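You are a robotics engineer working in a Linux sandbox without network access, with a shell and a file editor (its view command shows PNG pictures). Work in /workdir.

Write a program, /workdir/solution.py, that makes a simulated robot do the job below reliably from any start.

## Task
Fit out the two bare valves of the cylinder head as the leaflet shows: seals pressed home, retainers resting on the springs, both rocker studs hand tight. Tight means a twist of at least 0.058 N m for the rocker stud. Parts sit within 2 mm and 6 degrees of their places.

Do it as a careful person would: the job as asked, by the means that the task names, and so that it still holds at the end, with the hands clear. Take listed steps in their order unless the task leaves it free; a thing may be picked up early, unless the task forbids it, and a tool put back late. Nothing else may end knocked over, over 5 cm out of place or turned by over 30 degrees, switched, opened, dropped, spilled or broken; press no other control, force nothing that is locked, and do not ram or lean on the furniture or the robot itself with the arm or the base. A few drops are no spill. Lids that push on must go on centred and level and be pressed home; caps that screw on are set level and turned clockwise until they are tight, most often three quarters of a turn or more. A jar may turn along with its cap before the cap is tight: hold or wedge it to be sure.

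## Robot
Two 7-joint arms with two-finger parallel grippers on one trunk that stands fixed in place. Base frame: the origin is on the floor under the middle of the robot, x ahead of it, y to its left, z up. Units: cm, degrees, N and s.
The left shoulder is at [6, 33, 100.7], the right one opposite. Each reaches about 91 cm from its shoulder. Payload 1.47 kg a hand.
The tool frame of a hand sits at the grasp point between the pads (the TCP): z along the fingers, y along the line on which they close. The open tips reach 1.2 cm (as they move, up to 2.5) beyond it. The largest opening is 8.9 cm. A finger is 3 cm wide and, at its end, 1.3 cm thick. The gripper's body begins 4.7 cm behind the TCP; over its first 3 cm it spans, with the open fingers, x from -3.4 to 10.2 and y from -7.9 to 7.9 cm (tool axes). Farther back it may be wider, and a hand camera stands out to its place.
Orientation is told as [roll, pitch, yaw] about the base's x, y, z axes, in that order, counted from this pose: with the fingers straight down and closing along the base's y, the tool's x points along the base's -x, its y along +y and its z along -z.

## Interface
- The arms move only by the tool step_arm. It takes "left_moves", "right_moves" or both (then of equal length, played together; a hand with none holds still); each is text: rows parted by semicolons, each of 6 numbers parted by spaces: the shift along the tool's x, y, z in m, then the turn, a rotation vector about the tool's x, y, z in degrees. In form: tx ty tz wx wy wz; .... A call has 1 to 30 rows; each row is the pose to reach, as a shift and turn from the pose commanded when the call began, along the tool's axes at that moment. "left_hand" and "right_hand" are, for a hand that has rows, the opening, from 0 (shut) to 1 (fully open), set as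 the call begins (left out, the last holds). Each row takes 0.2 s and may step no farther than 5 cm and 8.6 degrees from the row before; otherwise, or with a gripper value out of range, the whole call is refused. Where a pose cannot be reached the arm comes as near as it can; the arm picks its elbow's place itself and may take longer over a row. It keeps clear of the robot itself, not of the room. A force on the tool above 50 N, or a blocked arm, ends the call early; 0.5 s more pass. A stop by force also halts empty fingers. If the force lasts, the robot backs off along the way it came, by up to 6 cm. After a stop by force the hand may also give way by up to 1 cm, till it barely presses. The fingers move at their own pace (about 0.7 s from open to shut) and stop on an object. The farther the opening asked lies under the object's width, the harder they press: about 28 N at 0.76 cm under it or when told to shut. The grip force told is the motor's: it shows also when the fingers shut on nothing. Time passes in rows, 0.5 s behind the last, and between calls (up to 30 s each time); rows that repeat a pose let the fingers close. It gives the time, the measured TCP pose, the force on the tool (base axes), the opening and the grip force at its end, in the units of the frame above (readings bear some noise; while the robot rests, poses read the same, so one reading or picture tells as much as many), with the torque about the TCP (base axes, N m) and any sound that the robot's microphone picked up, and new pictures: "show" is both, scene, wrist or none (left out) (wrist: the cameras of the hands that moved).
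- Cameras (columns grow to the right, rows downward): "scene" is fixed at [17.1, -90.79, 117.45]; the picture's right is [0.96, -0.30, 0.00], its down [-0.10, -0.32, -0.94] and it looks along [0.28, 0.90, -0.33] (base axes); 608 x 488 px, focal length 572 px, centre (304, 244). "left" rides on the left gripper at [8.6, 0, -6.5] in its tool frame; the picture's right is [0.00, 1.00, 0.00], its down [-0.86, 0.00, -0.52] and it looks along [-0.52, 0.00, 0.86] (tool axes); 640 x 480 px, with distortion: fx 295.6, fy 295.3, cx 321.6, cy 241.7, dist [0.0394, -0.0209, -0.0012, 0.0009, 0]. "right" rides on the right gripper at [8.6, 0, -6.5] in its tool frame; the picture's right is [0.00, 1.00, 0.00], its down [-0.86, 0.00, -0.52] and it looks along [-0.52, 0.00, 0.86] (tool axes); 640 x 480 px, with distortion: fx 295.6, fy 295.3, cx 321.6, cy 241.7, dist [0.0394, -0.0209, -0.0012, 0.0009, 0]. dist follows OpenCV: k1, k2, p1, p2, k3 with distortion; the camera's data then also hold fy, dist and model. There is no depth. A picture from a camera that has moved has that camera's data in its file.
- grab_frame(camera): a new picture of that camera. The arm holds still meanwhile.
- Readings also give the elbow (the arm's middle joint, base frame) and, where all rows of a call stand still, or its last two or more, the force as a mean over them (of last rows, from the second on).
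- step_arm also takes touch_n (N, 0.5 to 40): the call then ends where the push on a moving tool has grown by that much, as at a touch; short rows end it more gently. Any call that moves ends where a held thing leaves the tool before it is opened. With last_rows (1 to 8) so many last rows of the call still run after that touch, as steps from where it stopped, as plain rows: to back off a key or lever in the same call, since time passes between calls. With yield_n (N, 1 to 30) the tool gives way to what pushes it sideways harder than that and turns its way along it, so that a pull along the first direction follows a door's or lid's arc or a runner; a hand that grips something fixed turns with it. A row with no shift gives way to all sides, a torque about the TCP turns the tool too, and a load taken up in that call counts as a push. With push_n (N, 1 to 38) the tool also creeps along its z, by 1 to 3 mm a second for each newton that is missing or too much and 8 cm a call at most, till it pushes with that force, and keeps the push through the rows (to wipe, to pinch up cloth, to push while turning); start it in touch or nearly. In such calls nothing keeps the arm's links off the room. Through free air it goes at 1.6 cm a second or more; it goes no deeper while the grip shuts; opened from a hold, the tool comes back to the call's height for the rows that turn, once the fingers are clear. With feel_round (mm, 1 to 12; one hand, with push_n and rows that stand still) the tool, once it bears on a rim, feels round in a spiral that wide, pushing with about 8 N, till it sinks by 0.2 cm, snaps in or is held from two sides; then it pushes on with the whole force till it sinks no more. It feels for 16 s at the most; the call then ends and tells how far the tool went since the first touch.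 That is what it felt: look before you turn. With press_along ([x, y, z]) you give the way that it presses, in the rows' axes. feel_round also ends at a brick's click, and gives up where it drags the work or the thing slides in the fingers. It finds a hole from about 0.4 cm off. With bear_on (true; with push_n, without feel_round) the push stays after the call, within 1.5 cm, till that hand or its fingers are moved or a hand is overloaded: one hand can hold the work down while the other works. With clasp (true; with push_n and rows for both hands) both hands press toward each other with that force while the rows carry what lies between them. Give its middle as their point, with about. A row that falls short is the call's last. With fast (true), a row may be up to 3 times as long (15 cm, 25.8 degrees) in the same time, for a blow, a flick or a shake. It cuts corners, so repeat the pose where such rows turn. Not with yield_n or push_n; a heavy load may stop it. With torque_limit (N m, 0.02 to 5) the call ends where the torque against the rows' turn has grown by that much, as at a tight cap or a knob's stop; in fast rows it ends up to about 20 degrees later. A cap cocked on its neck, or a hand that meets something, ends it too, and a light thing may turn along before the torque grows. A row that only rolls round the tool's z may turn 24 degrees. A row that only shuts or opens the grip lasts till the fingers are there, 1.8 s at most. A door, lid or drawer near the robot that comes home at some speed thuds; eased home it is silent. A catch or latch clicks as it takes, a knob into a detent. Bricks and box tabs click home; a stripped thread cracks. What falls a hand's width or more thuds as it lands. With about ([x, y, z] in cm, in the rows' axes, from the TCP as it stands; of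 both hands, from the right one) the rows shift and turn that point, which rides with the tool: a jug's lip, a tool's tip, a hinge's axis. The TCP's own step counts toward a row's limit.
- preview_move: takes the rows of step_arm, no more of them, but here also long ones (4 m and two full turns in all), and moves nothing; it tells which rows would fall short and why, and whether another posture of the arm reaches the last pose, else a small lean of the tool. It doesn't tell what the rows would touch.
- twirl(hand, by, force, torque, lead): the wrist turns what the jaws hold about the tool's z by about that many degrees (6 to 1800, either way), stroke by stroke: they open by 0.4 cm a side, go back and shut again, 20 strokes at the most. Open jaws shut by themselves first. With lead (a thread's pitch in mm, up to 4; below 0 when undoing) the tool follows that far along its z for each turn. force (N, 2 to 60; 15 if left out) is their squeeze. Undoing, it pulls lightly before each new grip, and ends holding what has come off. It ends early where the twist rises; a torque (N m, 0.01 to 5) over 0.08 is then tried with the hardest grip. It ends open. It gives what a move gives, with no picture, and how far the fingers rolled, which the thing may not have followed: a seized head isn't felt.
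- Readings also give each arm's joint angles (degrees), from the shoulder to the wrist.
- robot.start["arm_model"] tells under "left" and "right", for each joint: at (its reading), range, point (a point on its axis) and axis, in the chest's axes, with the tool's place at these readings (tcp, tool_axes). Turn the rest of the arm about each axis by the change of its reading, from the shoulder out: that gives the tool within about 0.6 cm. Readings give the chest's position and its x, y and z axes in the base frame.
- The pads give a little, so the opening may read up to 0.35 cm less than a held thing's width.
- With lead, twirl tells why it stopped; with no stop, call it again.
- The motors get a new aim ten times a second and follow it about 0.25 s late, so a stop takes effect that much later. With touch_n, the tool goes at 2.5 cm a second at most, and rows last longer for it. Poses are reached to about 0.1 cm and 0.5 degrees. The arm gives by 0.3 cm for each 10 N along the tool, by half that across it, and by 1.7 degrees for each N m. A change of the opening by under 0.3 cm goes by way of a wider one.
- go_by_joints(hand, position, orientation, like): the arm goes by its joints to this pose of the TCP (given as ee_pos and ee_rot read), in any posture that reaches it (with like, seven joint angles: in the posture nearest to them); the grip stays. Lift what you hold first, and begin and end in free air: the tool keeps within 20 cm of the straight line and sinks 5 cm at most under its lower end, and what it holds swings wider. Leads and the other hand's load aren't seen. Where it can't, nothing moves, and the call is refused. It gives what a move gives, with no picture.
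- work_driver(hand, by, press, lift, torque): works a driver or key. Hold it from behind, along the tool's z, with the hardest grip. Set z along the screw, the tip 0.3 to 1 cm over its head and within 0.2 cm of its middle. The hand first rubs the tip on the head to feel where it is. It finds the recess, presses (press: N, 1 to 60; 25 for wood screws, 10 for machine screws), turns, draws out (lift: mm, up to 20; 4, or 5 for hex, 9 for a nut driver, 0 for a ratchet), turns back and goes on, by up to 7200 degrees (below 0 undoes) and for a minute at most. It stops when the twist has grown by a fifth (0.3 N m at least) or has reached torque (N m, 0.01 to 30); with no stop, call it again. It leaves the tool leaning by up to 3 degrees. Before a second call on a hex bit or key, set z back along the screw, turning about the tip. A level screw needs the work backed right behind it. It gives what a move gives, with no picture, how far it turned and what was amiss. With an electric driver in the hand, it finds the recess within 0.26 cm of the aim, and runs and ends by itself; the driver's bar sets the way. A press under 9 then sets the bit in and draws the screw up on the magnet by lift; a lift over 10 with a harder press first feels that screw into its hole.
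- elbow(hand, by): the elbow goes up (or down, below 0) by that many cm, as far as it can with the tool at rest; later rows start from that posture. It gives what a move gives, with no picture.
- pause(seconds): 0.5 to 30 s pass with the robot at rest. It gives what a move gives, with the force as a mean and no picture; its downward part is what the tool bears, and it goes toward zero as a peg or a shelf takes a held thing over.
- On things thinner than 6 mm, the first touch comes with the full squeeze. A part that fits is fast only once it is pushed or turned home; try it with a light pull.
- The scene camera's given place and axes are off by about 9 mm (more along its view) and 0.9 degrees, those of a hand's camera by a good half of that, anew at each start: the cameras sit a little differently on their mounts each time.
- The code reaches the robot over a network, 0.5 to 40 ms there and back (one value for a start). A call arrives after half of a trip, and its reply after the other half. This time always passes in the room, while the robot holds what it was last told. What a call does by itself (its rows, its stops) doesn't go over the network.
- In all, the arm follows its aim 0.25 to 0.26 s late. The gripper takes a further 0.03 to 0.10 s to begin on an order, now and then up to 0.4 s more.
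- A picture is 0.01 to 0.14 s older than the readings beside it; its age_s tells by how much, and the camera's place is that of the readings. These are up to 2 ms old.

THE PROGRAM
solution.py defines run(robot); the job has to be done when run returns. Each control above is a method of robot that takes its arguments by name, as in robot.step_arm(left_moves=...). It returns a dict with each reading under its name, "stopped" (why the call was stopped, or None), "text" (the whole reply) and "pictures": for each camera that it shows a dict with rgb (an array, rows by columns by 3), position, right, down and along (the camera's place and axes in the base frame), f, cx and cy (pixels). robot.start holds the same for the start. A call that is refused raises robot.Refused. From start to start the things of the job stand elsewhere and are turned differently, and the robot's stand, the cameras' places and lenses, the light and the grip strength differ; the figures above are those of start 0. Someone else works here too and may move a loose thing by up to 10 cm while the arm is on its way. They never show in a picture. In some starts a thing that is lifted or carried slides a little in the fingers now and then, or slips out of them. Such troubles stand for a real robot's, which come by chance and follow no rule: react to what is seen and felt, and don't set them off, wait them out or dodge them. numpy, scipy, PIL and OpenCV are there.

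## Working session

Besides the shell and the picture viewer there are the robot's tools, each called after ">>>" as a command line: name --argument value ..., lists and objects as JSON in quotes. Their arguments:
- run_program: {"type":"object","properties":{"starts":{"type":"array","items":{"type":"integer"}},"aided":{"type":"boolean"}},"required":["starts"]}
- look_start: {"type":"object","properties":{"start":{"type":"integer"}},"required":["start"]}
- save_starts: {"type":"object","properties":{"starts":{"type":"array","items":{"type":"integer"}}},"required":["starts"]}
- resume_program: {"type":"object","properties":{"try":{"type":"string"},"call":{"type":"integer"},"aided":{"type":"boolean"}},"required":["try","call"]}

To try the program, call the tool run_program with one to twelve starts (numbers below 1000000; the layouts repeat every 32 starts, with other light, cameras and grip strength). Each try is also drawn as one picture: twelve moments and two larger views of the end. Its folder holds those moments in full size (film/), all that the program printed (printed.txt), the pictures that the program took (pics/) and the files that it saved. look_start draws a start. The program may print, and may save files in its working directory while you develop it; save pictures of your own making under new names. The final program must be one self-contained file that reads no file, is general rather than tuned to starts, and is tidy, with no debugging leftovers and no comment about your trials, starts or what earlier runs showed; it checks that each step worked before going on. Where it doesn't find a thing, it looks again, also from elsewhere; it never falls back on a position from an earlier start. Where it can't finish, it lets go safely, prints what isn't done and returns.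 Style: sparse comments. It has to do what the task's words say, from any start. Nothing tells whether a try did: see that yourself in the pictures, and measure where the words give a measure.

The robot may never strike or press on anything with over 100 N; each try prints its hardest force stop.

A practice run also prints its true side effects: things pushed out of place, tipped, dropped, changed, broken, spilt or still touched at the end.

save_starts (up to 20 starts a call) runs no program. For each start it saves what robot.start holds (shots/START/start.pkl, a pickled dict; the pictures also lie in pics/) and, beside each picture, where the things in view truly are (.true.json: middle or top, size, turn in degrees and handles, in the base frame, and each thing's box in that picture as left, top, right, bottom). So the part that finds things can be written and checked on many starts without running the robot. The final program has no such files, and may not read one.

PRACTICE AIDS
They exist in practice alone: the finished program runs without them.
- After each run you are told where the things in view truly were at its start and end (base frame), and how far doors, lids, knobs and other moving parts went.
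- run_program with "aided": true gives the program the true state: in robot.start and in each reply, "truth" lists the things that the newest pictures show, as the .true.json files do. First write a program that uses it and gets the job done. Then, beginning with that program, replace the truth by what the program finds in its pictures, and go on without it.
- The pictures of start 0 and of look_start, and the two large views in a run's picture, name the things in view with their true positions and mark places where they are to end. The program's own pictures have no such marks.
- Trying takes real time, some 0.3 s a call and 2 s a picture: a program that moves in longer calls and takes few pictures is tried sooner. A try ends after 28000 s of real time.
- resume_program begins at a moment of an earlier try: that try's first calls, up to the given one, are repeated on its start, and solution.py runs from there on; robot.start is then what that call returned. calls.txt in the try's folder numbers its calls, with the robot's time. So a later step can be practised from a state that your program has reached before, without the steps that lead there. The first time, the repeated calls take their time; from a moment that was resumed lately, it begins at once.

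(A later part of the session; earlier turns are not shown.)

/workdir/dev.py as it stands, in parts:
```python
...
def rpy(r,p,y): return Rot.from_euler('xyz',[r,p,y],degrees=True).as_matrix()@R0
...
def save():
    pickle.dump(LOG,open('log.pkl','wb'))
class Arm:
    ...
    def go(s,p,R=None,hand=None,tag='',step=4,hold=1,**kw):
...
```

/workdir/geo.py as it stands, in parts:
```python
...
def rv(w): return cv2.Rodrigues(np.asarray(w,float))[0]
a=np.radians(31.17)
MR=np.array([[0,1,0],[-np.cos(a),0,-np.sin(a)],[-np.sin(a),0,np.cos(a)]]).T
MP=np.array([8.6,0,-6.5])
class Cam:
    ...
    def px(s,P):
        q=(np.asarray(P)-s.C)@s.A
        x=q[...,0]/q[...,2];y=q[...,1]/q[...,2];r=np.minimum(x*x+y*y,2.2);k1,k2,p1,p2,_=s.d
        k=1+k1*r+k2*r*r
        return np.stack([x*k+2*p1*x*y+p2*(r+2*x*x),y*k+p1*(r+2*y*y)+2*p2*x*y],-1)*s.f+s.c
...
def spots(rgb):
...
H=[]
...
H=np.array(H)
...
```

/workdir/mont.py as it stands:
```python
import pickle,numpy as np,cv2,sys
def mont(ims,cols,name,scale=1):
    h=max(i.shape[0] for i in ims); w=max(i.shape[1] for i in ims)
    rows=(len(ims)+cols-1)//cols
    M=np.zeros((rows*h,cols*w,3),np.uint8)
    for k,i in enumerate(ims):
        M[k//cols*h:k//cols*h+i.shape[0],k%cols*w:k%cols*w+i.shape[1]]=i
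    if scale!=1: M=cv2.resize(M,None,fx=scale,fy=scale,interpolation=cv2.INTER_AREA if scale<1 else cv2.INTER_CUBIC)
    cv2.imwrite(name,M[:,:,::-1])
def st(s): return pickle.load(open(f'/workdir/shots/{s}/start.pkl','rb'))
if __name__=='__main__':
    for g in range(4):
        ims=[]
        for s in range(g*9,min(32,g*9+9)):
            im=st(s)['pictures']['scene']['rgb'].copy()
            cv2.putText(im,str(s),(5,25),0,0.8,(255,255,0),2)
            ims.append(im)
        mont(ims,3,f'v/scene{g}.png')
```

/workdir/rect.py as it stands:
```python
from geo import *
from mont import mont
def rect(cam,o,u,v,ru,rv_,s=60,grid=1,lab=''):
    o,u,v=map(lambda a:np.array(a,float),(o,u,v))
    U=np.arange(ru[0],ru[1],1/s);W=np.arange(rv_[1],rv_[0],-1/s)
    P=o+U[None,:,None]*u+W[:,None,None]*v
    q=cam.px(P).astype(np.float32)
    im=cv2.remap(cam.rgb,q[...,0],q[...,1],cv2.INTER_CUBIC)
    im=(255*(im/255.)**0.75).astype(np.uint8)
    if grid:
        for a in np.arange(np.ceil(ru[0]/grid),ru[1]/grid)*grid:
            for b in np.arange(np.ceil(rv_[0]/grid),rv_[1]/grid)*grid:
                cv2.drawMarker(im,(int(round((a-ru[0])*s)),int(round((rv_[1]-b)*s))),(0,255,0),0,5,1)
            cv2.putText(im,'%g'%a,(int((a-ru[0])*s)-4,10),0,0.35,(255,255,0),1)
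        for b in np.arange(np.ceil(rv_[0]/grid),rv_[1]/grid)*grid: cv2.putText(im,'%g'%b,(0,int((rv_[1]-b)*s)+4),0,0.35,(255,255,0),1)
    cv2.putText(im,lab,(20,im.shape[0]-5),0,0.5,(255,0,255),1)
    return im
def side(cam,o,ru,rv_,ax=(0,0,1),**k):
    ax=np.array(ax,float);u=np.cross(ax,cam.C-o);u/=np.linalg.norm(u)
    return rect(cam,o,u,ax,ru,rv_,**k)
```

>>> run_program --starts '[3]'

```text
start 3: the program ran to its end; ended at 54 s after 31 calls; force stops 0; side effects: none; picture: runs/006_start3/film.png
truly, at the start (base frame, cm): brass spring seat middle [43.5, 22.2, 76.0], turned 90.0 degrees; black valve spring middle [39.6, 32.8, 75.5], turned 160.0 degrees; silver spring retainer middle [43.5, -3.9, 75.8], turned 90.0 degrees; brass spring seat middle [43.5, 17.6, 76.0], turned 90.0 degrees; black valve spring middle [36.7, 19.1, 75.5], turned -174.0 degrees; silver spring retainer middle [43.5, -8.5, 75.8], turned 90.0 degrees; red spring shim middle [43.5, 27.0, 75.7], turned 90.0 degrees; black guide plate middle [44.3, -22.2, 76.4], turned -90.0 degrees; blue stem seal middle [35.5, 4.5, 73.7], turned 23.0 degrees; rocker stud middle [35.9, 10.7, 73.8], turned 101.0 degrees; blue stem seal middle [34.6, 28.6, 73.7], turned 107.0 degrees; rocker stud middle [50.1, -26.0, 75.9], turned -16.0 degrees; valve gear leaflet middle [89.0, 1.0, 98.3], turned -89.0 degrees
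truly, at the end (base frame, cm): brass spring seat middle [43.5, 22.2, 76.0], turned 90.0 degrees; black valve spring middle [39.6, 32.8, 75.5], turned 160.0 degrees; silver spring retainer middle [43.5, -3.9, 75.8], turned 90.0 degrees; brass spring seat middle [43.5, 17.6, 76.0], turned 90.0 degrees; black valve spring middle [36.7, 19.1, 75.5], turned -174.0 degrees; silver spring retainer middle [43.5, -8.5, 75.8], turned 90.0 degrees; red spring shim middle [43.5, 27.0, 75.7], turned 90.0 degrees; black guide plate middle [44.3, -22.2, 76.4], turned -90.0 degrees; blue stem seal middle [35.5, 4.5, 73.7], turned 23.0 degrees; rocker stud middle [35.9, 10.7, 73.8], turned 101.0 degrees; blue stem seal middle [34.6, 28.6, 73.7], turned 107.0 degrees; rocker stud middle [50.1, -26.0, 75.9], turned -16.0 degrees; black cover nut middle [57.5, -58.4, 82.7], turned -90.0 degrees; white mailer right front ear middle [39.3, 64.8, 73.1], turned to -0.0 degrees (shut 90.0, open 0.0); white mailer right inner wall middle [47.5, 56.6, 73.1], turned to -0.0 degrees (shut 90.0, open 0.0)
truly, parts that move: white mailer right front ear turns from 90 (shut) to 0 (open) degrees: -0 at the start, -0 to -0 on the way, -0 at the end; white mailer right inner wall turns from 90 (shut) to 0 (open) degrees: -0 at the start, -0 to -0 on the way, -0 at the end; white mailer right wall top turns from 90 (shut) to 0 (open) degrees: -0 at the start, -0 to -0 on the way, -0 at the end; white mailer right outer wall turns from 90 (shut) to 0 (open) degrees: -0 at the start, -0 to -0 on the way, -0 at the end
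 [-12   8  48 143 -77  23 -75] 31.1
13 x [43. -7. 88.] [42.83, -6.8, 88.11] [0.2, -30.0, 0.1] None 30.7 F [0.5, 0.1, -1.1] g 8.83 0.0 [  -9   -9   47  148  -40   19 -105] 31.9
14 x [43.  4. 88.] [43.01, 3.9, 88.19] [0.1, -30.0, 0.1] None 32.0 F [0.4, 0.2, -0.2] g 8.83 0.1 [ -4  14  57 128 -61  40 -83] 32.7
15 low [43.   4.  82.5] [42.88, 4.03, 82.51] [0.2, -30.0, 0.1] None 33.2 F [0.5, -0.4, -0.4] g 8.83 0.2 [  2  23  50 127 -74  41 -72] 35.0
16 x [43.  4. 88.] [43.0, 4.09, 87.8] [0.2, -30.0, 0.1] None 34.3 F [0.1, 0.4, 0.0] g 8.83 0.2 [ -3  14  56 127 -61  40 -83] 35.9
17 x [43. 14. 88.] [43.01, 14.14, 87.87] [0.1, -30.0, 0.1] None 35.6 F [0.8, 0.2, 0.8] g 8.83 0.1 [ 15  32  51 108 -66  55 -79] 37.2
18 low [43.  14.  84.5] [42.82, 13.93, 84.43] [0.2, -30.0, 0.0] None 36.5 F [-0.2, 0.3, 0.4] g 8.83 0.2 [ 18  35  48 108 -71  53 -75] 39.1
19 x [43. 14. 88.] [42.97, 14.04, 88.02] [0.2, -30.1, 0.0] None 37.6 F [0.1, -0.3, 0.4] g 8.9 0.0 [ 15  31  52 108 -67  55 -79] 39.8
20 x [43. 24. 88.] [42.84, 24.0, 88.07] [0.1, -30.1, 0.1] None 38.9 F [-0.1, 0.4, 0.6] g 8.86 0.1 [ 33  47  46  83 -68  67 -82] 41.4
21 low [43.  24.  84.5] [42.75, 24.01, 84.56] [0.1, -30.1, 0.1] None 39.8 F [0.4, -0.7, 0.4] g 8.86 0.1 [ 34  49  44  84 -70  64 -79] 43.4
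22 x [43. 24. 88.] [42.51, 24.09, 88.05] [0.2, -30.1, 0.1] None 40.9 F [-0.6, 0.5, 0.2] g 8.86 0.1 [ 33  47  47  83 -69  67 -81] 44.4
23 x [34.   4.5 88. ] [33.72, 4.57, 87.95] [0.2, -34.9, 0.0] None 42.8 F [-0.1, -0.2, -0.2] g 8.84 0.1 [  3   1  60 138 -57  39 -72] 45.9
24 seal [34.   4.5 78.5] [34.1, 4.56, 78.33] [0.2, -34.9, 0.0] None 44.1 F [0.3, -0.7, 0.3] g 8.84 0.1 [ 13  24  51 135 -85  47 -50] 48.9
25 x [34.   4.5 90. ] [33.94, 4.55, 90.0] [0.2, -34.9, 0.1] None 45.5 F [-0.2, -0.7, -0.1] g 8.84 0.0 [  2  -4  60 138 -48  37 -79] 49.8
26 x [31. 19. 90.] [30.9, 19.08, 89.89] [-0.1, -40.0, -0.2] None 47.0 F [0.4, 0.7, 0.6] g 8.84 0.0 [ 30  32  56 108 -73  72 -61] 50.7
27 spring [30. 19. 80.] [29.94, 19.09, 80.24] [-0.1, -40.1, 0.0] None 48.3 F [0.3, -0.6, -0.2] g 8.84 0.1 [ 37  42  48 109 -83  69 -51] 53.1
28 x [30. 19. 92.] [29.61, 18.98, 92.05] [0.3, -40.1, -0.1] None 49.8 F [0.7, -0.9, -0.6] g 8.88 0.0 [ 30  29  57 108 -70  72 -62] 54.7
29 x [ 44. -12.  92.] [44.05, -12.29, 91.9] [0.1, 0.0, -45.2] None 52.4 F [0.2, -0.8, -0.3] g 8.85 0.0 [ -20   -6   48  130    5   54 -110] 56.9
30 plate [ 44. -18.  84.] [44.04, -18.12, 83.95] [0.2, -30.0, -90.2] None 54.5 F [0.0, 0.1, 0.6] g 8.85 0.1 [-13  18  50 125 -40  70 -30] 60.5
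```

```bash
cd /workdir; cut -c1-170 runs/006_start3/printed.txt | head -14; cat > g2.py <<'E'
from rect import *
L=pickle.load(open('runs/006_start3/log.pkl','rb'))
O=np.array([60.53,1.04,84.12])
G=[l for l in L if l['tag']=='grip']
sc=G[0]['scene'];c=Cam(sc)
E
python3 -c "
exec(open('g2.py').read())
ims=[]
for l in G[:6]:
    im=l['scene']['rgb'].copy()
    for h in H: cv2.circle(im,tuple(c.px(h[:3]+O).round().astype(int).tolist()),2,(255,0,0),1)
    cv2.circle(im,tuple(c.px(l['p']).round().astype(int).tolist()),2,(0,255,0),1)
    ims.append(im)
mont(ims,3,'v/a.png')
"
```

```text
0  [ 30.  50. 114.] [29.96, 50.13, 113.98] [-0.1, -0.1, 0.1] None 1.9 F [-0.2, -0.2, 0.1] g 8.87 0.0 [  56  -64  -38  114  -39  118 -164] 1.5
68.53382911663269
1  [ 34.44 -34.51 100.  ] [34.31, -34.48, 99.74] [0.0, 0.0, -41.3] None 4.4 F [0.6, -0.1, 0.9] g 8.88 0.1 [  -6  -39    3  145    2   73 -144] 3.6
2 grip [ 31.44 -37.51  92.  ] [31.46, -37.57, 92.21] [0.2, 0.1, -21.6] None 6.2 F [1.1, -0.2, -0.2] g 8.88 0.1 [  -5  -42   -5  160   -4   62 -165] 5.9
3 grip [ 31.44 -37.51  92.  ] [31.47, -37.57, 92.22] [0.2, 0.1, -21.6] None 7.9 F [-0.5, -0.2, -0.2] g 3.52 0.1 [  -5  -42   -5  160   -4   62 -165] 8.2
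4 grip [ 31.44 -37.51  92.  ] [31.38, -37.56, 91.85] [0.0, 0.0, -111.4] None 11.4 F [-0.7, 0.7, -0.3] g 3.52 0.1 [-25 -43  14 160  11  62 -88] 11.3
5 grip [ 31.44 -37.51  92.  ] [31.38, -37.56, 91.85] [0.0, 0.0, -111.4] None 13.2 F [-0.4, 0.3, 0.4] g 8.9 0.1 [-25 -43  14 160  11  62 -88] 13.2
6 grip [ 31.44 -37.51  92.  ] [31.38, -37.56, 91.85] [0.0, 0.0, -111.4] None 15.1 F [0.3, 0.2, 0.2] g 0.01 23.3 [-25 -43  14 160  11  62 -88] 15.2
7 grip [ 31.44 -37.51  83.  ] [31.35, -37.31, 82.84] [0.1, 0.0, -111.5] None 16.8 F [-0.6, 0.3, 0.3] g 8.83 0.1 [-23 -31  16 169  12  41 -87] 17.9
8 grip [ 31.44 -37.51  83.  ] [31.5, -37.48, 82.83] [-0.2, 0.1, 158.6] None 20.3 F [0.5, 0.5, -0.3] g 8.83 0.0 [-40 -34  35 168  28  44  -9] 21.7
9  [ 36. -20.  98.] [35.8, -19.93, 97.94] [-0.1, 0.0, -111.2] None 23.5 F [0.2, -0.6, 0.5] g 8.83 0.1 [-12 -34  30 141  18  70 -61] 24.5
10  [ 40. -10.  92.] [39.92, -10.15, 91.84] [-0.1, 0.0, 0.1] None 27.0 F [-0.6, 0.1, -0.2] g 8.83 0.0 [   9   -9   25  134    5   54 -150] 26.8
11 x [43. -7. 88.] [42.98, -6.76, 87.9] [0.1, -30.0, 0.1] None 28.5 F [-0.8, 0.7, -0.3] g 8.83 0.1 [  -8   -8   45  147  -42   19 -104] 28.8
12 low [43. -7. 82.] [42.95, -6.85, 81.84] [0.2, -30.0, 0.0] None 29.6 F [0.1, 0.2, 0.1] g 8.83 0.0 [-12   8  48 143 -77  23 -75] 31.1
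```

View /workdir/v/a.png

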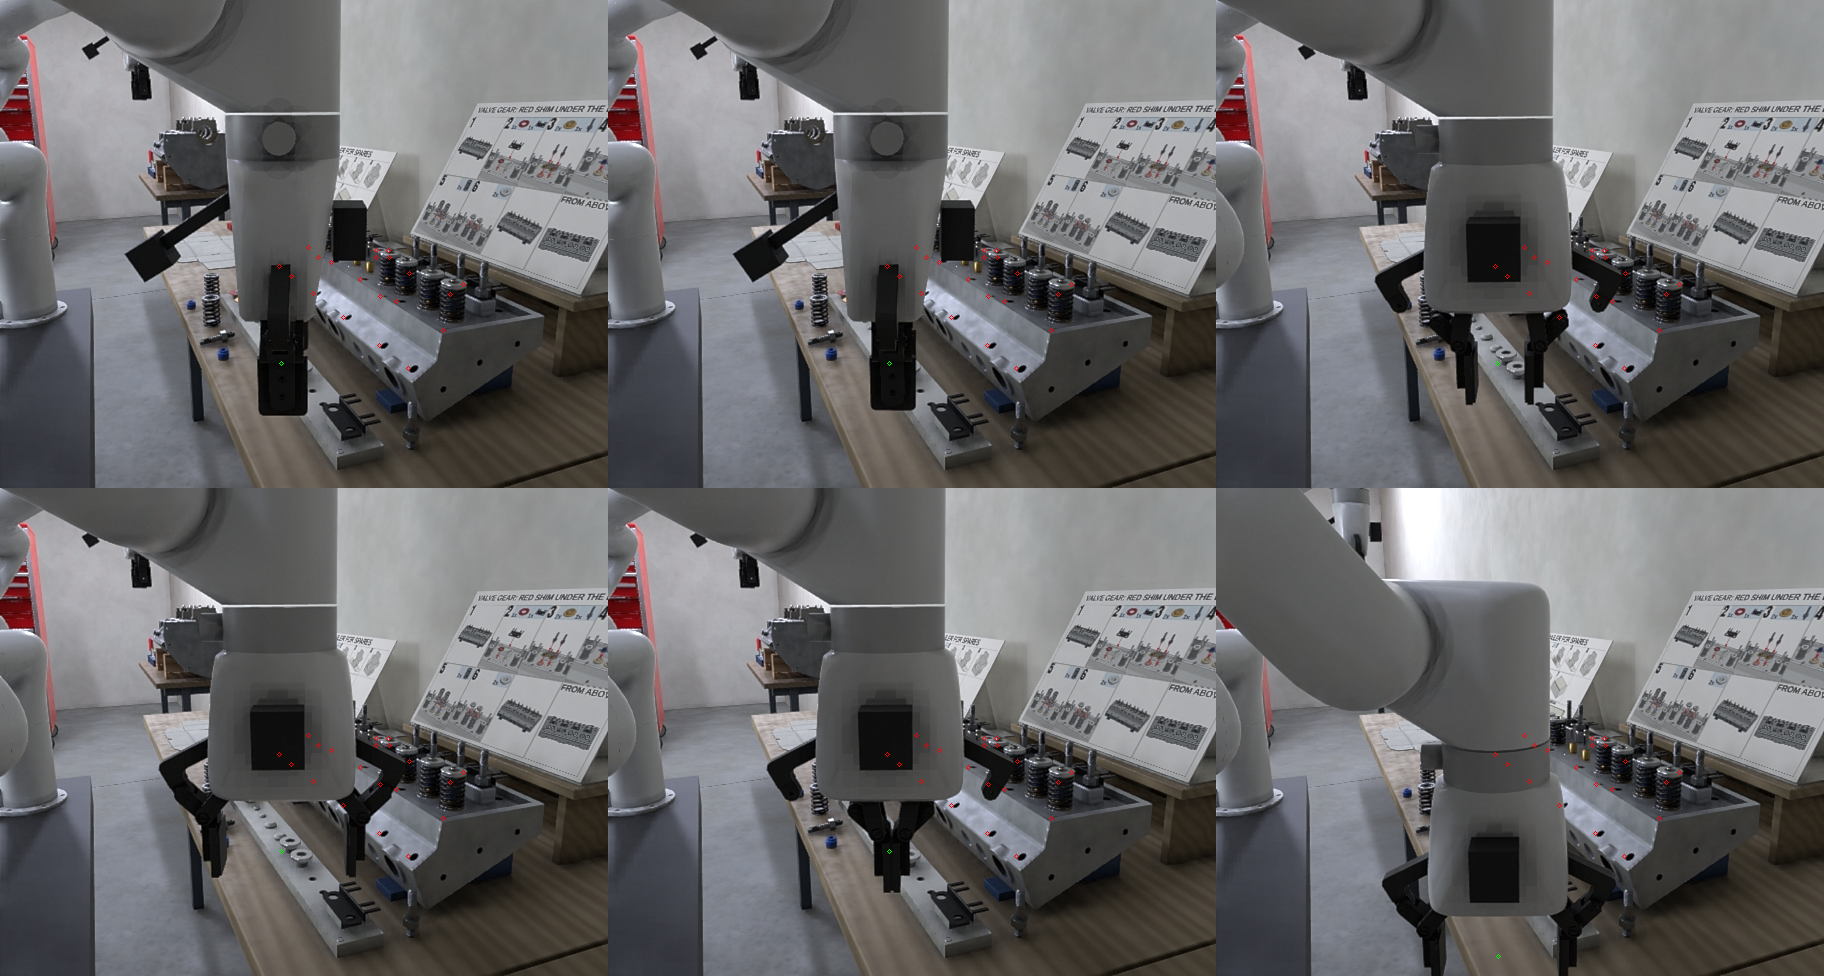

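```bash
cd /workdir; python3 -c "
exec(open('g2.py').read())
ims=[]
for i,ax in ((1,0),(2,1),(3,1)):
    l=G[i];c=Cam(l['scene']);c.c=c.c+[1,0];p=np.array(l['o']['right_ee_pos']);R=l['R']
    ims.append(rect(c,p,R[:,ax],-R[:,2],(-9,12),(-4,23),s=30))
mont(ims,3,'v/a.png')
P=[l for l in L if l['tag'] in('low','seal','spring','plate')]
mont([l['pic']['rgb'][::-1,::-1] for l in P[:2]+P[3:]],3,'v/b.png')
"
```

```text
(no output)
```

View /workdir/v/a.png

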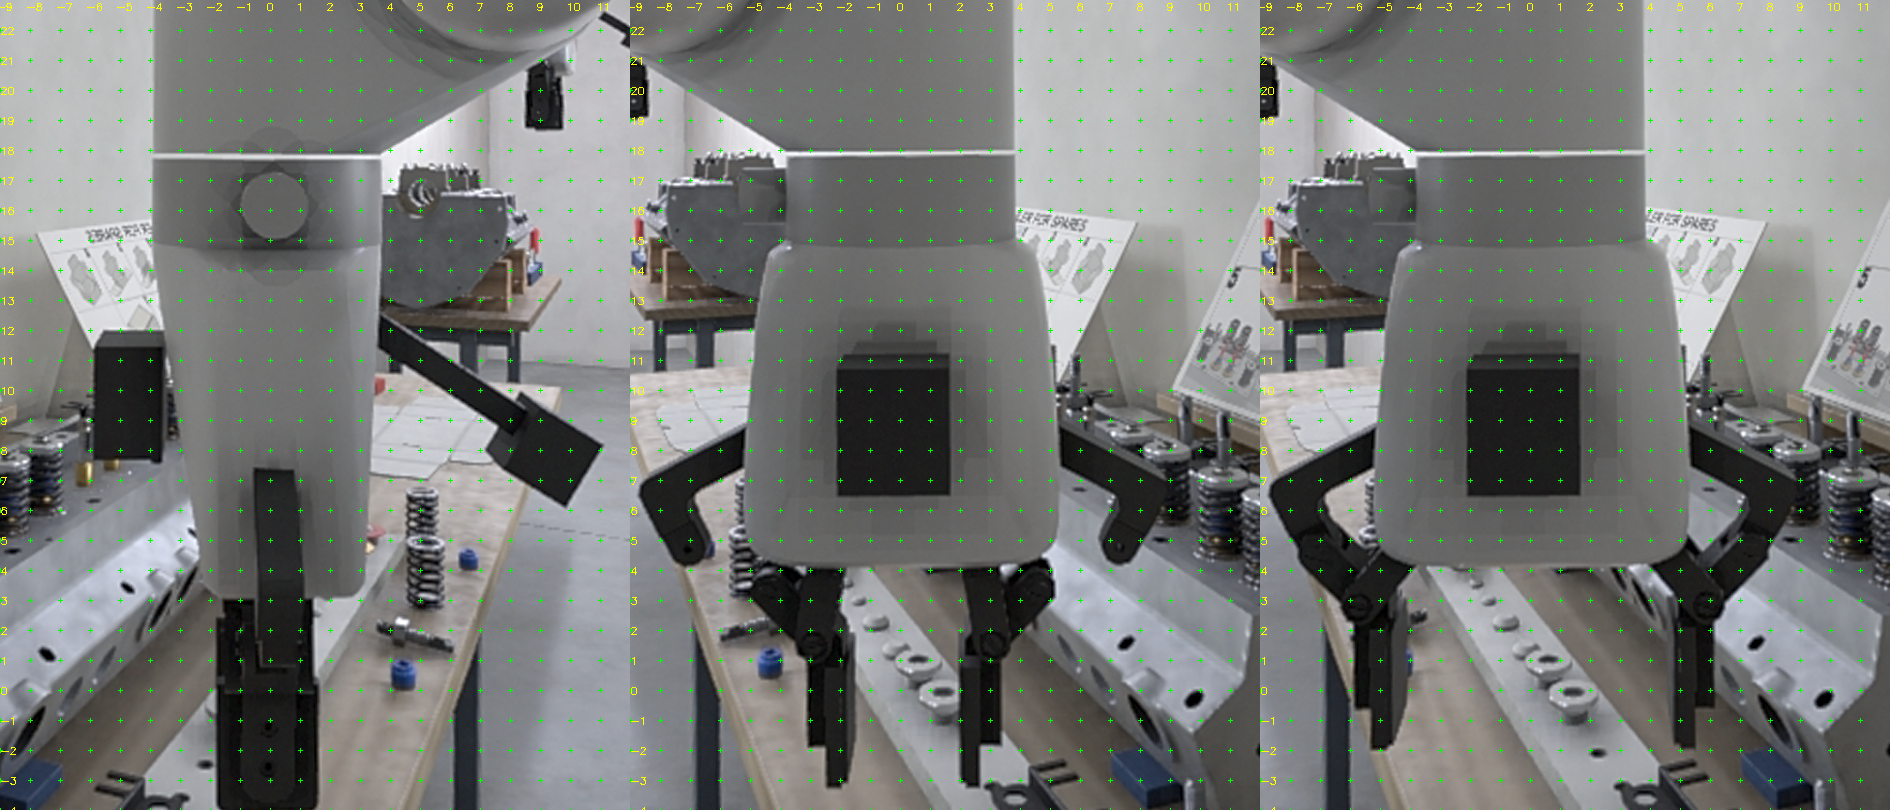

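View /workdir/v/b.png

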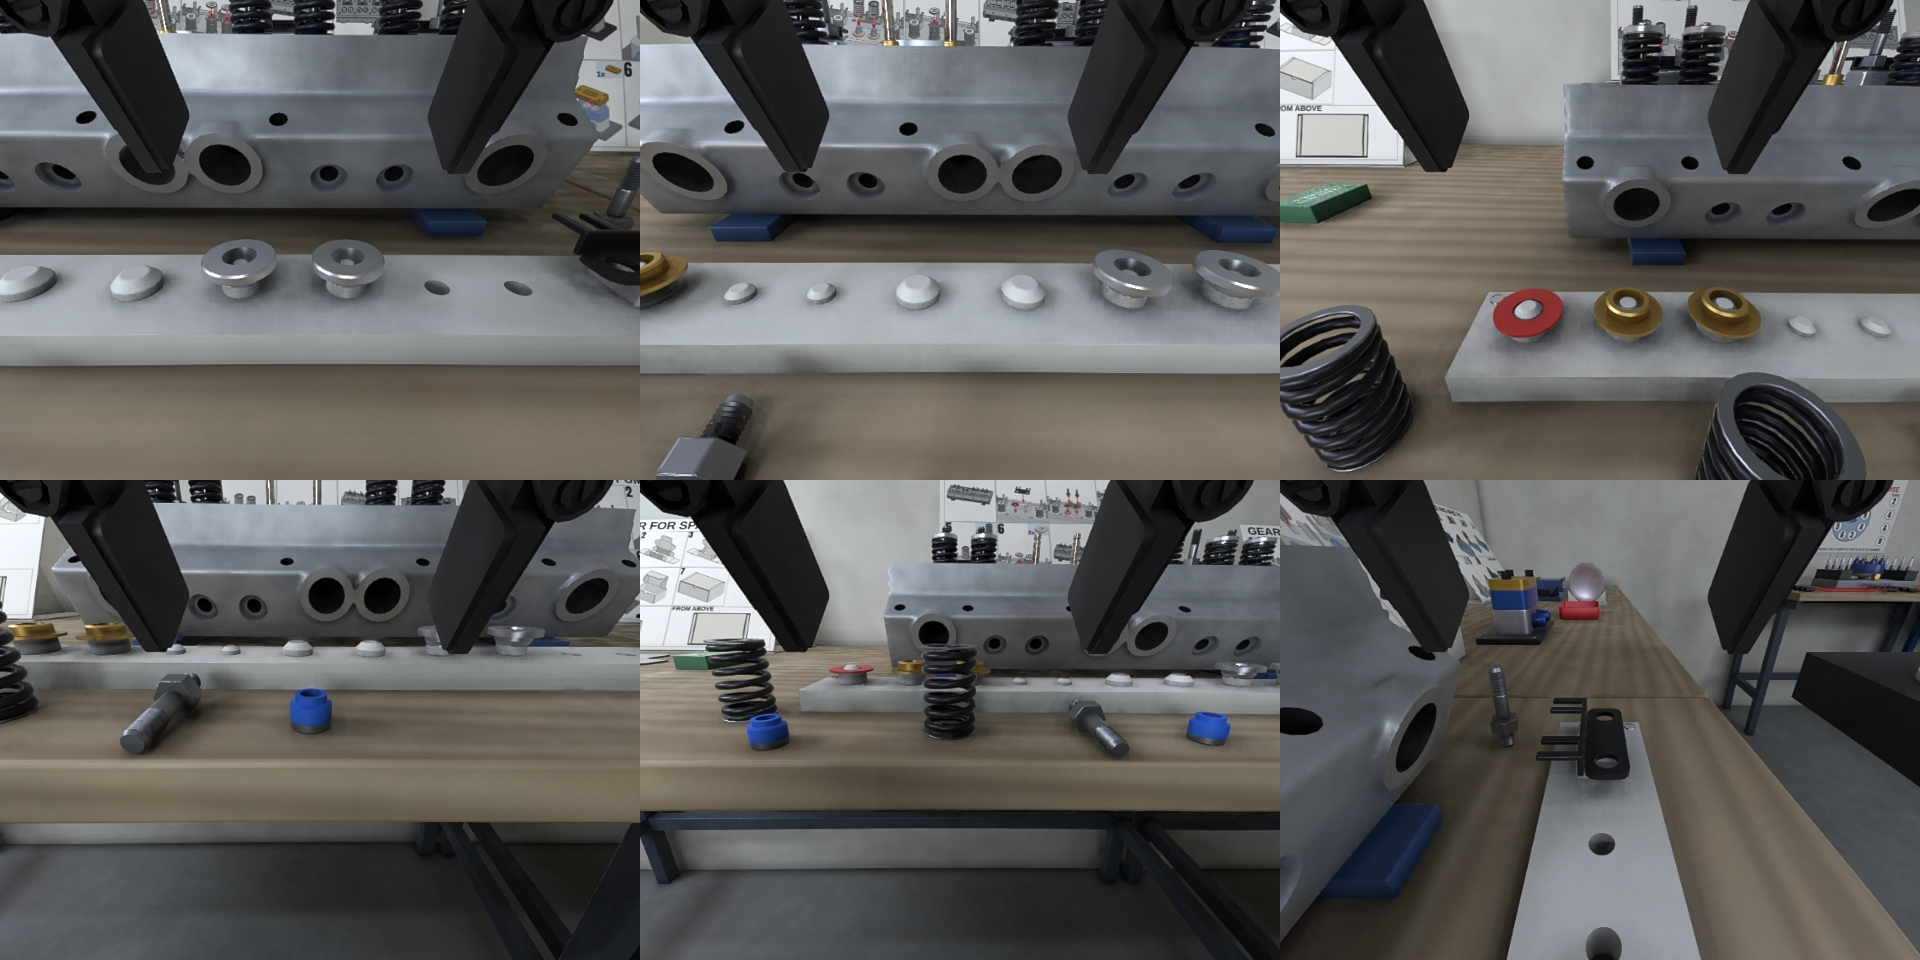

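```bash
cd /workdir
cat >> g2.py <<'E'
def cam(l,m=np.array([-0.268,-0.235,0.616]),w=np.radians([-0.75,-0.43,-0.23])):
    c=Cam(l['pic']);R=rpy(*l['o']['right_ee_rot']);p=(np.array(l['o']['right_ee_pos'])+c.C-R@MP)/2
    return Cam(l['pic'],p+R@(MP+m),R@MR@rv(w))
E
python3 -c "
exec(open('g2.py').read())
P=[cam(l) for l in L if l['tag'] in('low','seal','spring','plate')]
k=dict(s=70,grid=.5)
A=np.array
ims=[side(P[4],A([35.5,4.5,73]),(-2,2),(-.5,5.5),**k),side(P[5],A([36.7,19.1,73]),(-2,2),(-.5,5.5),**k),side(P[4],A([43.5,-8.5,73]),(-2,2),(-.5,5.5),**k),side(P[0],A([43.5,-8.5,73]),(-2,2),(-.5,5.5),**k),side(P[5],A([43.5,27,73]),(-2,2),(-.5,5.5),**k),side(P[4],A([43.5,17.6,73]),(-2,2),(-.5,5.5),**k),side(P[4],A([43.5,5.7,73]),(-2,2),(-.5,5.5),**k),side(P[4],A([43.5,10.2,73]),(-2,2),(-.5,5.5),**k),side(P[6],A([50.1,-26,73]),(-2,2),(0,6),**k),rect(P[6],[44.3,-18.8,73],(1,0,0),(0,0,1),(-2.5,1.5),(-.5,5.5),**k),side(P[2],A([43.5,17.6,73]),(-2,2),(-.5,5.5),**k),side(P[5],A([39.6,32.8,73]),(-2,2),(-.5,5.5),**k)]
mont(ims,6,'v/a.png')
from mont import st
c=Cam(G[0]['scene']);c.c=c.c+[1,1]
c2=[c for t,c in pickle.load(open('cams3.pkl','rb'))]
mont([rect(c,O+[0,-25.4,0],(1,0,0),(0,0,1),(-13,13),(-12,4),s=32),rect(P[6],O+[0,-20.3,0],(1,0,0),(0,0,1),(-21,5),(-12,4),s=32),rect(c2[20],O+[0,0,-10.2],(0,1,0),(1,0,0),(2,28),(-19,-3),s=32),rect(P[5],O+[-9,0,0],(0,1,0),(0,0,1),(2,28),(-12,4),s=32)],2,'v/b.png')
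"
```

```text
(no output)
```

View /workdir/v/a.png

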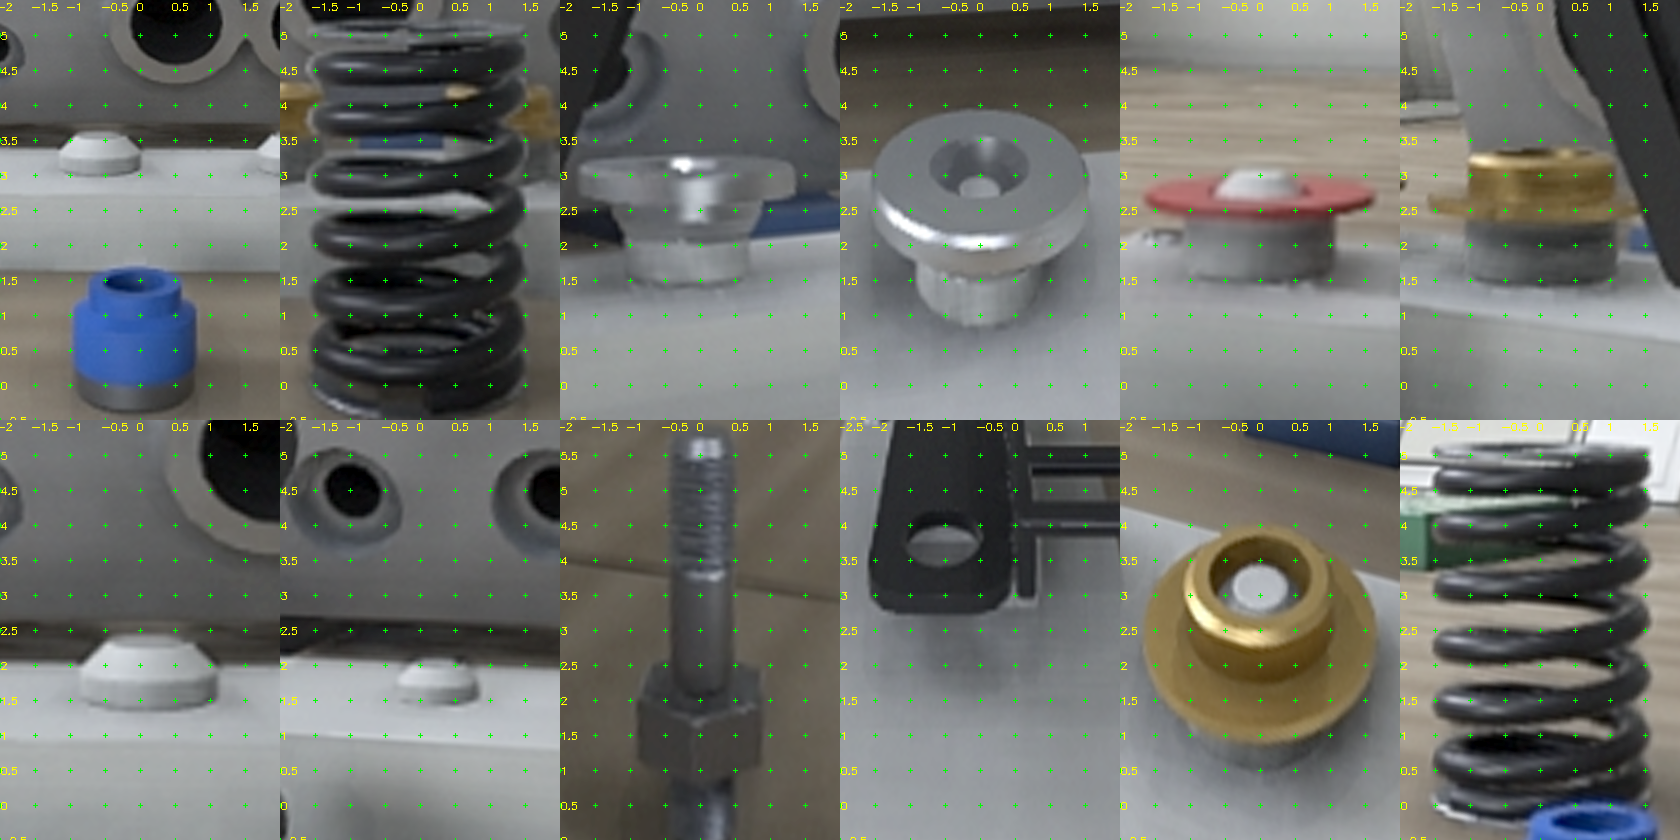

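View /workdir/v/b.png

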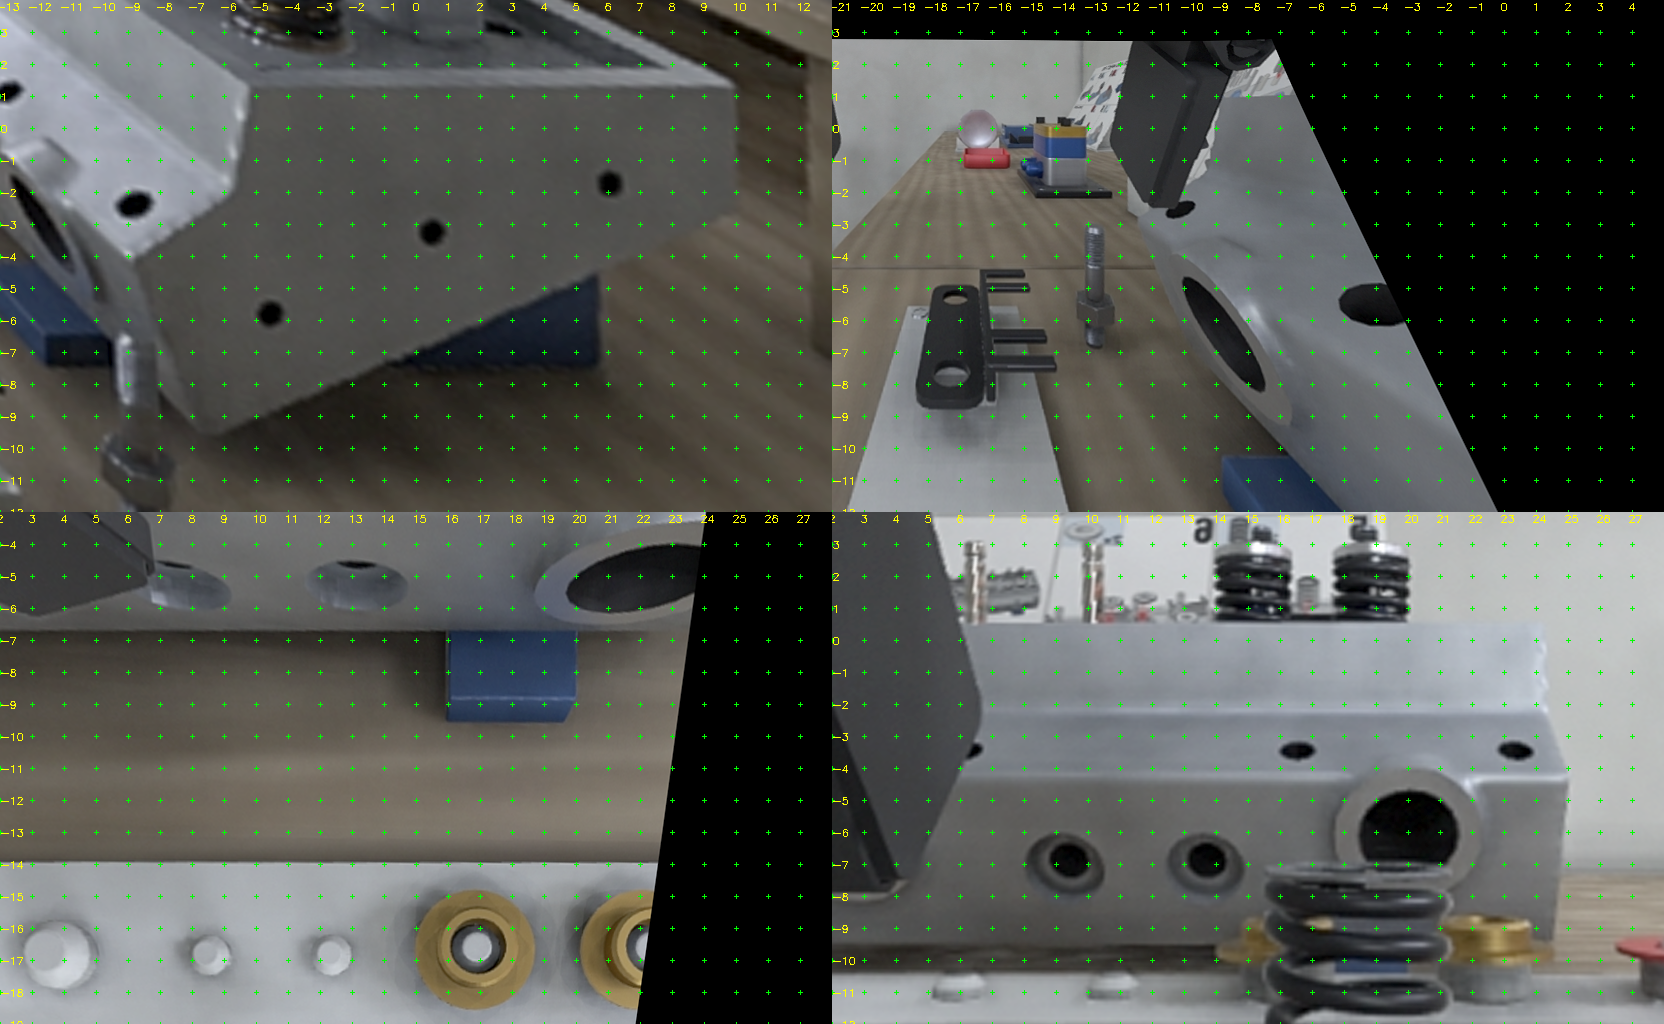

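```bash
cd /workdir
cat > solution.py <<'E'
import sys; sys.path.insert(0,'/workdir')
from dev import *
def yt(y,t): return Rot.from_euler('z',y,degrees=True).as_matrix()@rpy(0,t,0)
def run(robot):
    L=Arm(robot,'left');R=Arm(robot,'right')
    L.go([30,50,114],rpy(0,0,0))
    R.go([55,0,102],yt(-75,5))
    P=np.array([60.5,4.2,95])
    R.go(P,yt(-146,12),show='wrist',hand=.45,hold=0,tag='arrive')
    R.go(P,show='wrist',hold=0,tag='wait')
    R.go(P,show='wrist',hold=8,tag='wait')
    for d in [(.1,0,0),(.2,0,0),(.1,0,0),(0,0,0),(0,.1,0),(0,.2,0),(0,.1,0),(0,0,0),(0,0,-.1),(0,0,-1),(0,0,-2),(0,0,0),(0,0,6),(0,0,0),(-8,5,3),(0,0,0),(0,-8,3),(0,0,0)]:
        R.go(P+d,show='wrist',hold=0,tag='step')
    save()
E
cat > an1.py <<'E'
from geo import *
import sys
L=pickle.load(open(sys.argv[1]+'/log.pkl','rb'))
O=np.array([60.53,1.04,84.12]);m=np.array([-0.268,-0.235,0.616]);w=np.radians([-0.75,-0.43,-0.23])
np.set_printoptions(suppress=True,precision=3,linewidth=200,sign='+',floatmode='fixed')
for l in L:
    if l['pic'] is None: continue
    sp=spots(l['pic']['rgb'])
    def cam(x):
        R=rv(x[3:])@l['R'];return Cam(l['pic'],l['p']+x[:3]+R@(MP+m),R@MR@rv(w))
    d=np.linalg.norm(cam(np.zeros(6)).px(H[:,:3]+O)[:,None]-sp[:,:2],axis=2);ok=d.min(1)<7;uv=sp[d.argmin(1)[ok],:2]
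    s=least_squares(lambda x:np.r_[(cam(x).px(H[ok,:3]+O)-uv).ravel()/.15,x[:3]/.3,x[3:]/.005],np.zeros(6),loss='soft_l1')
    o=l['o'];print(l['tag'],l['p'].round(2),ok.sum(),'vis',s.x[:3],np.degrees(s.x[3:]),'ee',o['right_ee_pos']-l['p'],'cam',l['pic']['position']-l['R']@MP-l['p'],'%.2f'%np.median(np.abs(s.fun[:-6]*.15)),o['t'])
E
```

```text
(no output)
```

>>> run_program --starts '[3]'

```text
start 3: the program ran to its end; ended at 26 s after 23 calls; force stops 0; side effects: none; picture: runs/007_start3/film.png
truly, at the start (base frame, cm): brass spring seat middle [43.5, 22.2, 76.0], turned 90.0 degrees; black valve spring middle [39.6, 32.8, 75.5], turned 160.0 degrees; silver spring retainer middle [43.5, -3.9, 75.8], turned 90.0 degrees; brass spring seat middle [43.5, 17.6, 76.0], turned 90.0 degrees; black valve spring middle [36.7, 19.1, 75.5], turned -174.0 degrees; silver spring retainer middle [43.5, -8.5, 75.8], turned 90.0 degrees; red spring shim middle [43.5, 27.0, 75.7], turned 90.0 degrees; black guide plate middle [44.3, -22.2, 76.4], turned -90.0 degrees; blue stem seal middle [35.5, 4.5, 73.7], turned 23.0 degrees; rocker stud middle [35.9, 10.7, 73.8], turned 101.0 degrees; blue stem seal middle [34.6, 28.6, 73.7], turned 107.0 degrees; rocker stud middle [50.1, -26.0, 75.9], turned -16.0 degrees; valve gear leaflet middle [89.0, 1.0, 98.3], turned -89.0 degrees
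truly, at the end (base frame, cm): brass spring seat middle [43.5, 22.2, 76.0], turned 90.0 degrees; black valve spring middle [39.6, 32.8, 75.5], turned 160.0 degrees; silver spring retainer middle [43.5, -3.9, 75.8], turned 90.0 degrees; brass spring seat middle [43.5, 17.6, 76.0], turned 90.0 degrees; black valve spring middle [36.7, 19.1, 75.5], turned -174.0 degrees; silver spring retainer middle [43.5, -8.5, 75.8], turned 90.0 degrees; red spring shim middle [43.5, 27.0, 75.7], turned 90.0 degrees; black guide plate middle [44.3, -22.2, 76.4], turned -90.0 degrees; blue stem seal middle [35.5, 4.5, 73.7], turned 23.0 degrees; rocker stud middle [35.9, 10.7, 73.8], turned 101.0 degrees; blue stem seal middle [34.6, 28.6, 73.7], turned 107.0 degrees; rocker stud middle [50.1, -26.0, 75.9], turned -16.0 degrees; valve gear leaflet middle [89.0, 1.0, 98.3], turned -89.0 degrees; white mailer right front ear middle [39.3, 64.8, 73.1], turned to -0.0 degrees (shut 90.0, open 0.0); white mailer right inner wall middle [47.5, 56.6, 73.1], turned to -0.0 degrees (shut 90.0, open 0.0)
truly, parts that move: white mailer right front ear turns from 90 (shut) to 0 (open) degrees: -0 at the start, -0 to -0 on the way, -0 at the end; white mailer right inner wall turns from 90 (shut) to 0 (open) degrees: -0 at the start, -0 to -0 on the way, -0 at the end
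.0, -145.9] None 9.9 F [-0.3, -0.3, -0.3] g 3.97 0.0 [30 29  5 84 -3 55  2] 13.0
5 step [60.6  4.2 95. ] [60.74, 4.26, 95.0] [0.0, 12.0, -145.9] None 10.6 F [-0.2, 0.2, 0.3] g 3.97 0.1 [30 29  5 84 -3 55  2] 14.9
6 step [60.7  4.2 95. ] [60.67, 3.98, 94.99] [0.0, 12.0, -145.9] None 11.3 F [-0.2, 0.3, 0.2] g 3.97 0.0 [30 30  5 83 -3 55  2] 17.0
7 step [60.6  4.2 95. ] [60.61, 4.16, 94.91] [0.0, 12.0, -145.9] None 12.1 F [0.3, 0.3, 0.2] g 3.97 0.0 [30 29  5 84 -3 55  2] 19.0
8 step [60.5  4.2 95. ] [60.57, 4.28, 94.99] [0.0, 12.0, -145.9] None 12.8 F [-0.6, 0.7, -1.0] g 3.97 0.0 [30 29  5 84 -3 55  2] 21.4
9 step [60.5  4.3 95. ] [60.45, 4.3, 94.88] [0.0, 12.0, -145.9] None 13.5 F [0.0, -0.2, 1.2] g 3.97 0.1 [31 30  5 84 -3 55  2] 23.4
10 step [60.5  4.4 95. ] [60.37, 4.4, 94.93] [0.0, 12.0, -145.9] None 14.2 F [-0.9, 0.0, -0.5] g 4.04 0.1 [31 30  5 83 -3 55  2] 25.5
11 step [60.5  4.3 95. ] [60.53, 4.27, 94.85] [0.0, 12.0, -145.9] None 15.0 F [0.7, -0.3, 0.2] g 3.97 0.0 [30 29  5 84 -3 55  2] 27.5
12 step [60.5  4.2 95. ] [60.53, 4.28, 94.87] [0.0, 12.0, -145.9] None 15.7 F [0.0, -0.2, -0.1] g 3.97 0.1 [30 29  5 84 -3 55  2] 29.5
13 step [60.5  4.2 94.9] [60.49, 4.27, 94.76] [0.0, 11.9, -145.9] None 16.4 F [-0.5, -0.2, 0.1] g 3.97 0.2 [30 29  5 84 -3 55  2] 31.6
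14 step [60.5  4.2 94. ] [60.66, 4.34, 93.97] [0.0, 12.0, -145.9] None 17.1 F [-0.2, 0.6, -0.4] g 3.97 0.1 [30 30  5 85 -3 54  2] 33.5
15 step [60.5  4.2 93. ] [60.32, 4.11, 92.99] [0.0, 12.0, -145.9] None 18.0 F [-0.3, 1.3, -1.1] g 4.04 0.0 [30 30  5 86 -3 52  2] 35.5
16 step [60.5  4.2 95. ] [60.53, 4.28, 95.08] [0.0, 12.0, -145.9] None 18.9 F [-0.1, 0.7, 1.0] g 3.98 0.1 [30 29  5 84 -3 55  2] 37.4
17 step [ 60.5   4.2 101. ] [60.55, 4.4, 100.94] [-0.1, 12.0, -145.9] None 19.9 F [-0.3, -1.3, -0.5] g 3.98 0.1 [30 28  6 76 -3 64  2] 39.6
18 step [60.5  4.2 95. ] [60.45, 4.32, 94.92] [0.0, 12.1, -145.9] None 20.8 F [-1.1, 0.3, 1.6] g 4.02 0.0 [30 29  5 84 -3 55  2] 41.7
19 step [52.5  9.2 98. ] [52.46, 9.39, 97.92] [0.0, 12.0, -145.9] None 22.1 F [0.1, 0.3, -0.4] g 4.02 0.0 [37 22  7 90 -6 56 12] 44.0
20 step [60.5  4.2 95. ] [60.33, 4.42, 94.96] [-0.1, 12.0, -145.9] None 23.2 F [0.1, -0.1, -1.3] g 4.02 0.0 [30 29  6 84 -3 55  2] 46.2
21 step [60.5 -3.8 98. ] [60.28, -3.83, 97.87] [-0.1, 12.2, -145.8] None 24.3 F [0.1, -0.8, 0.5] g 4.02 0.0 [23 19  5 94  0 55 -6] 48.8
22 step [60.5  4.2 95. ] [60.43, 4.35, 94.86] [0.0, 12.1, -145.9] None 26.2 F [-0.9, 0.8, 1.0] g 4.03 0.0 [30 29  6 84 -4 55  3] 51.4
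```

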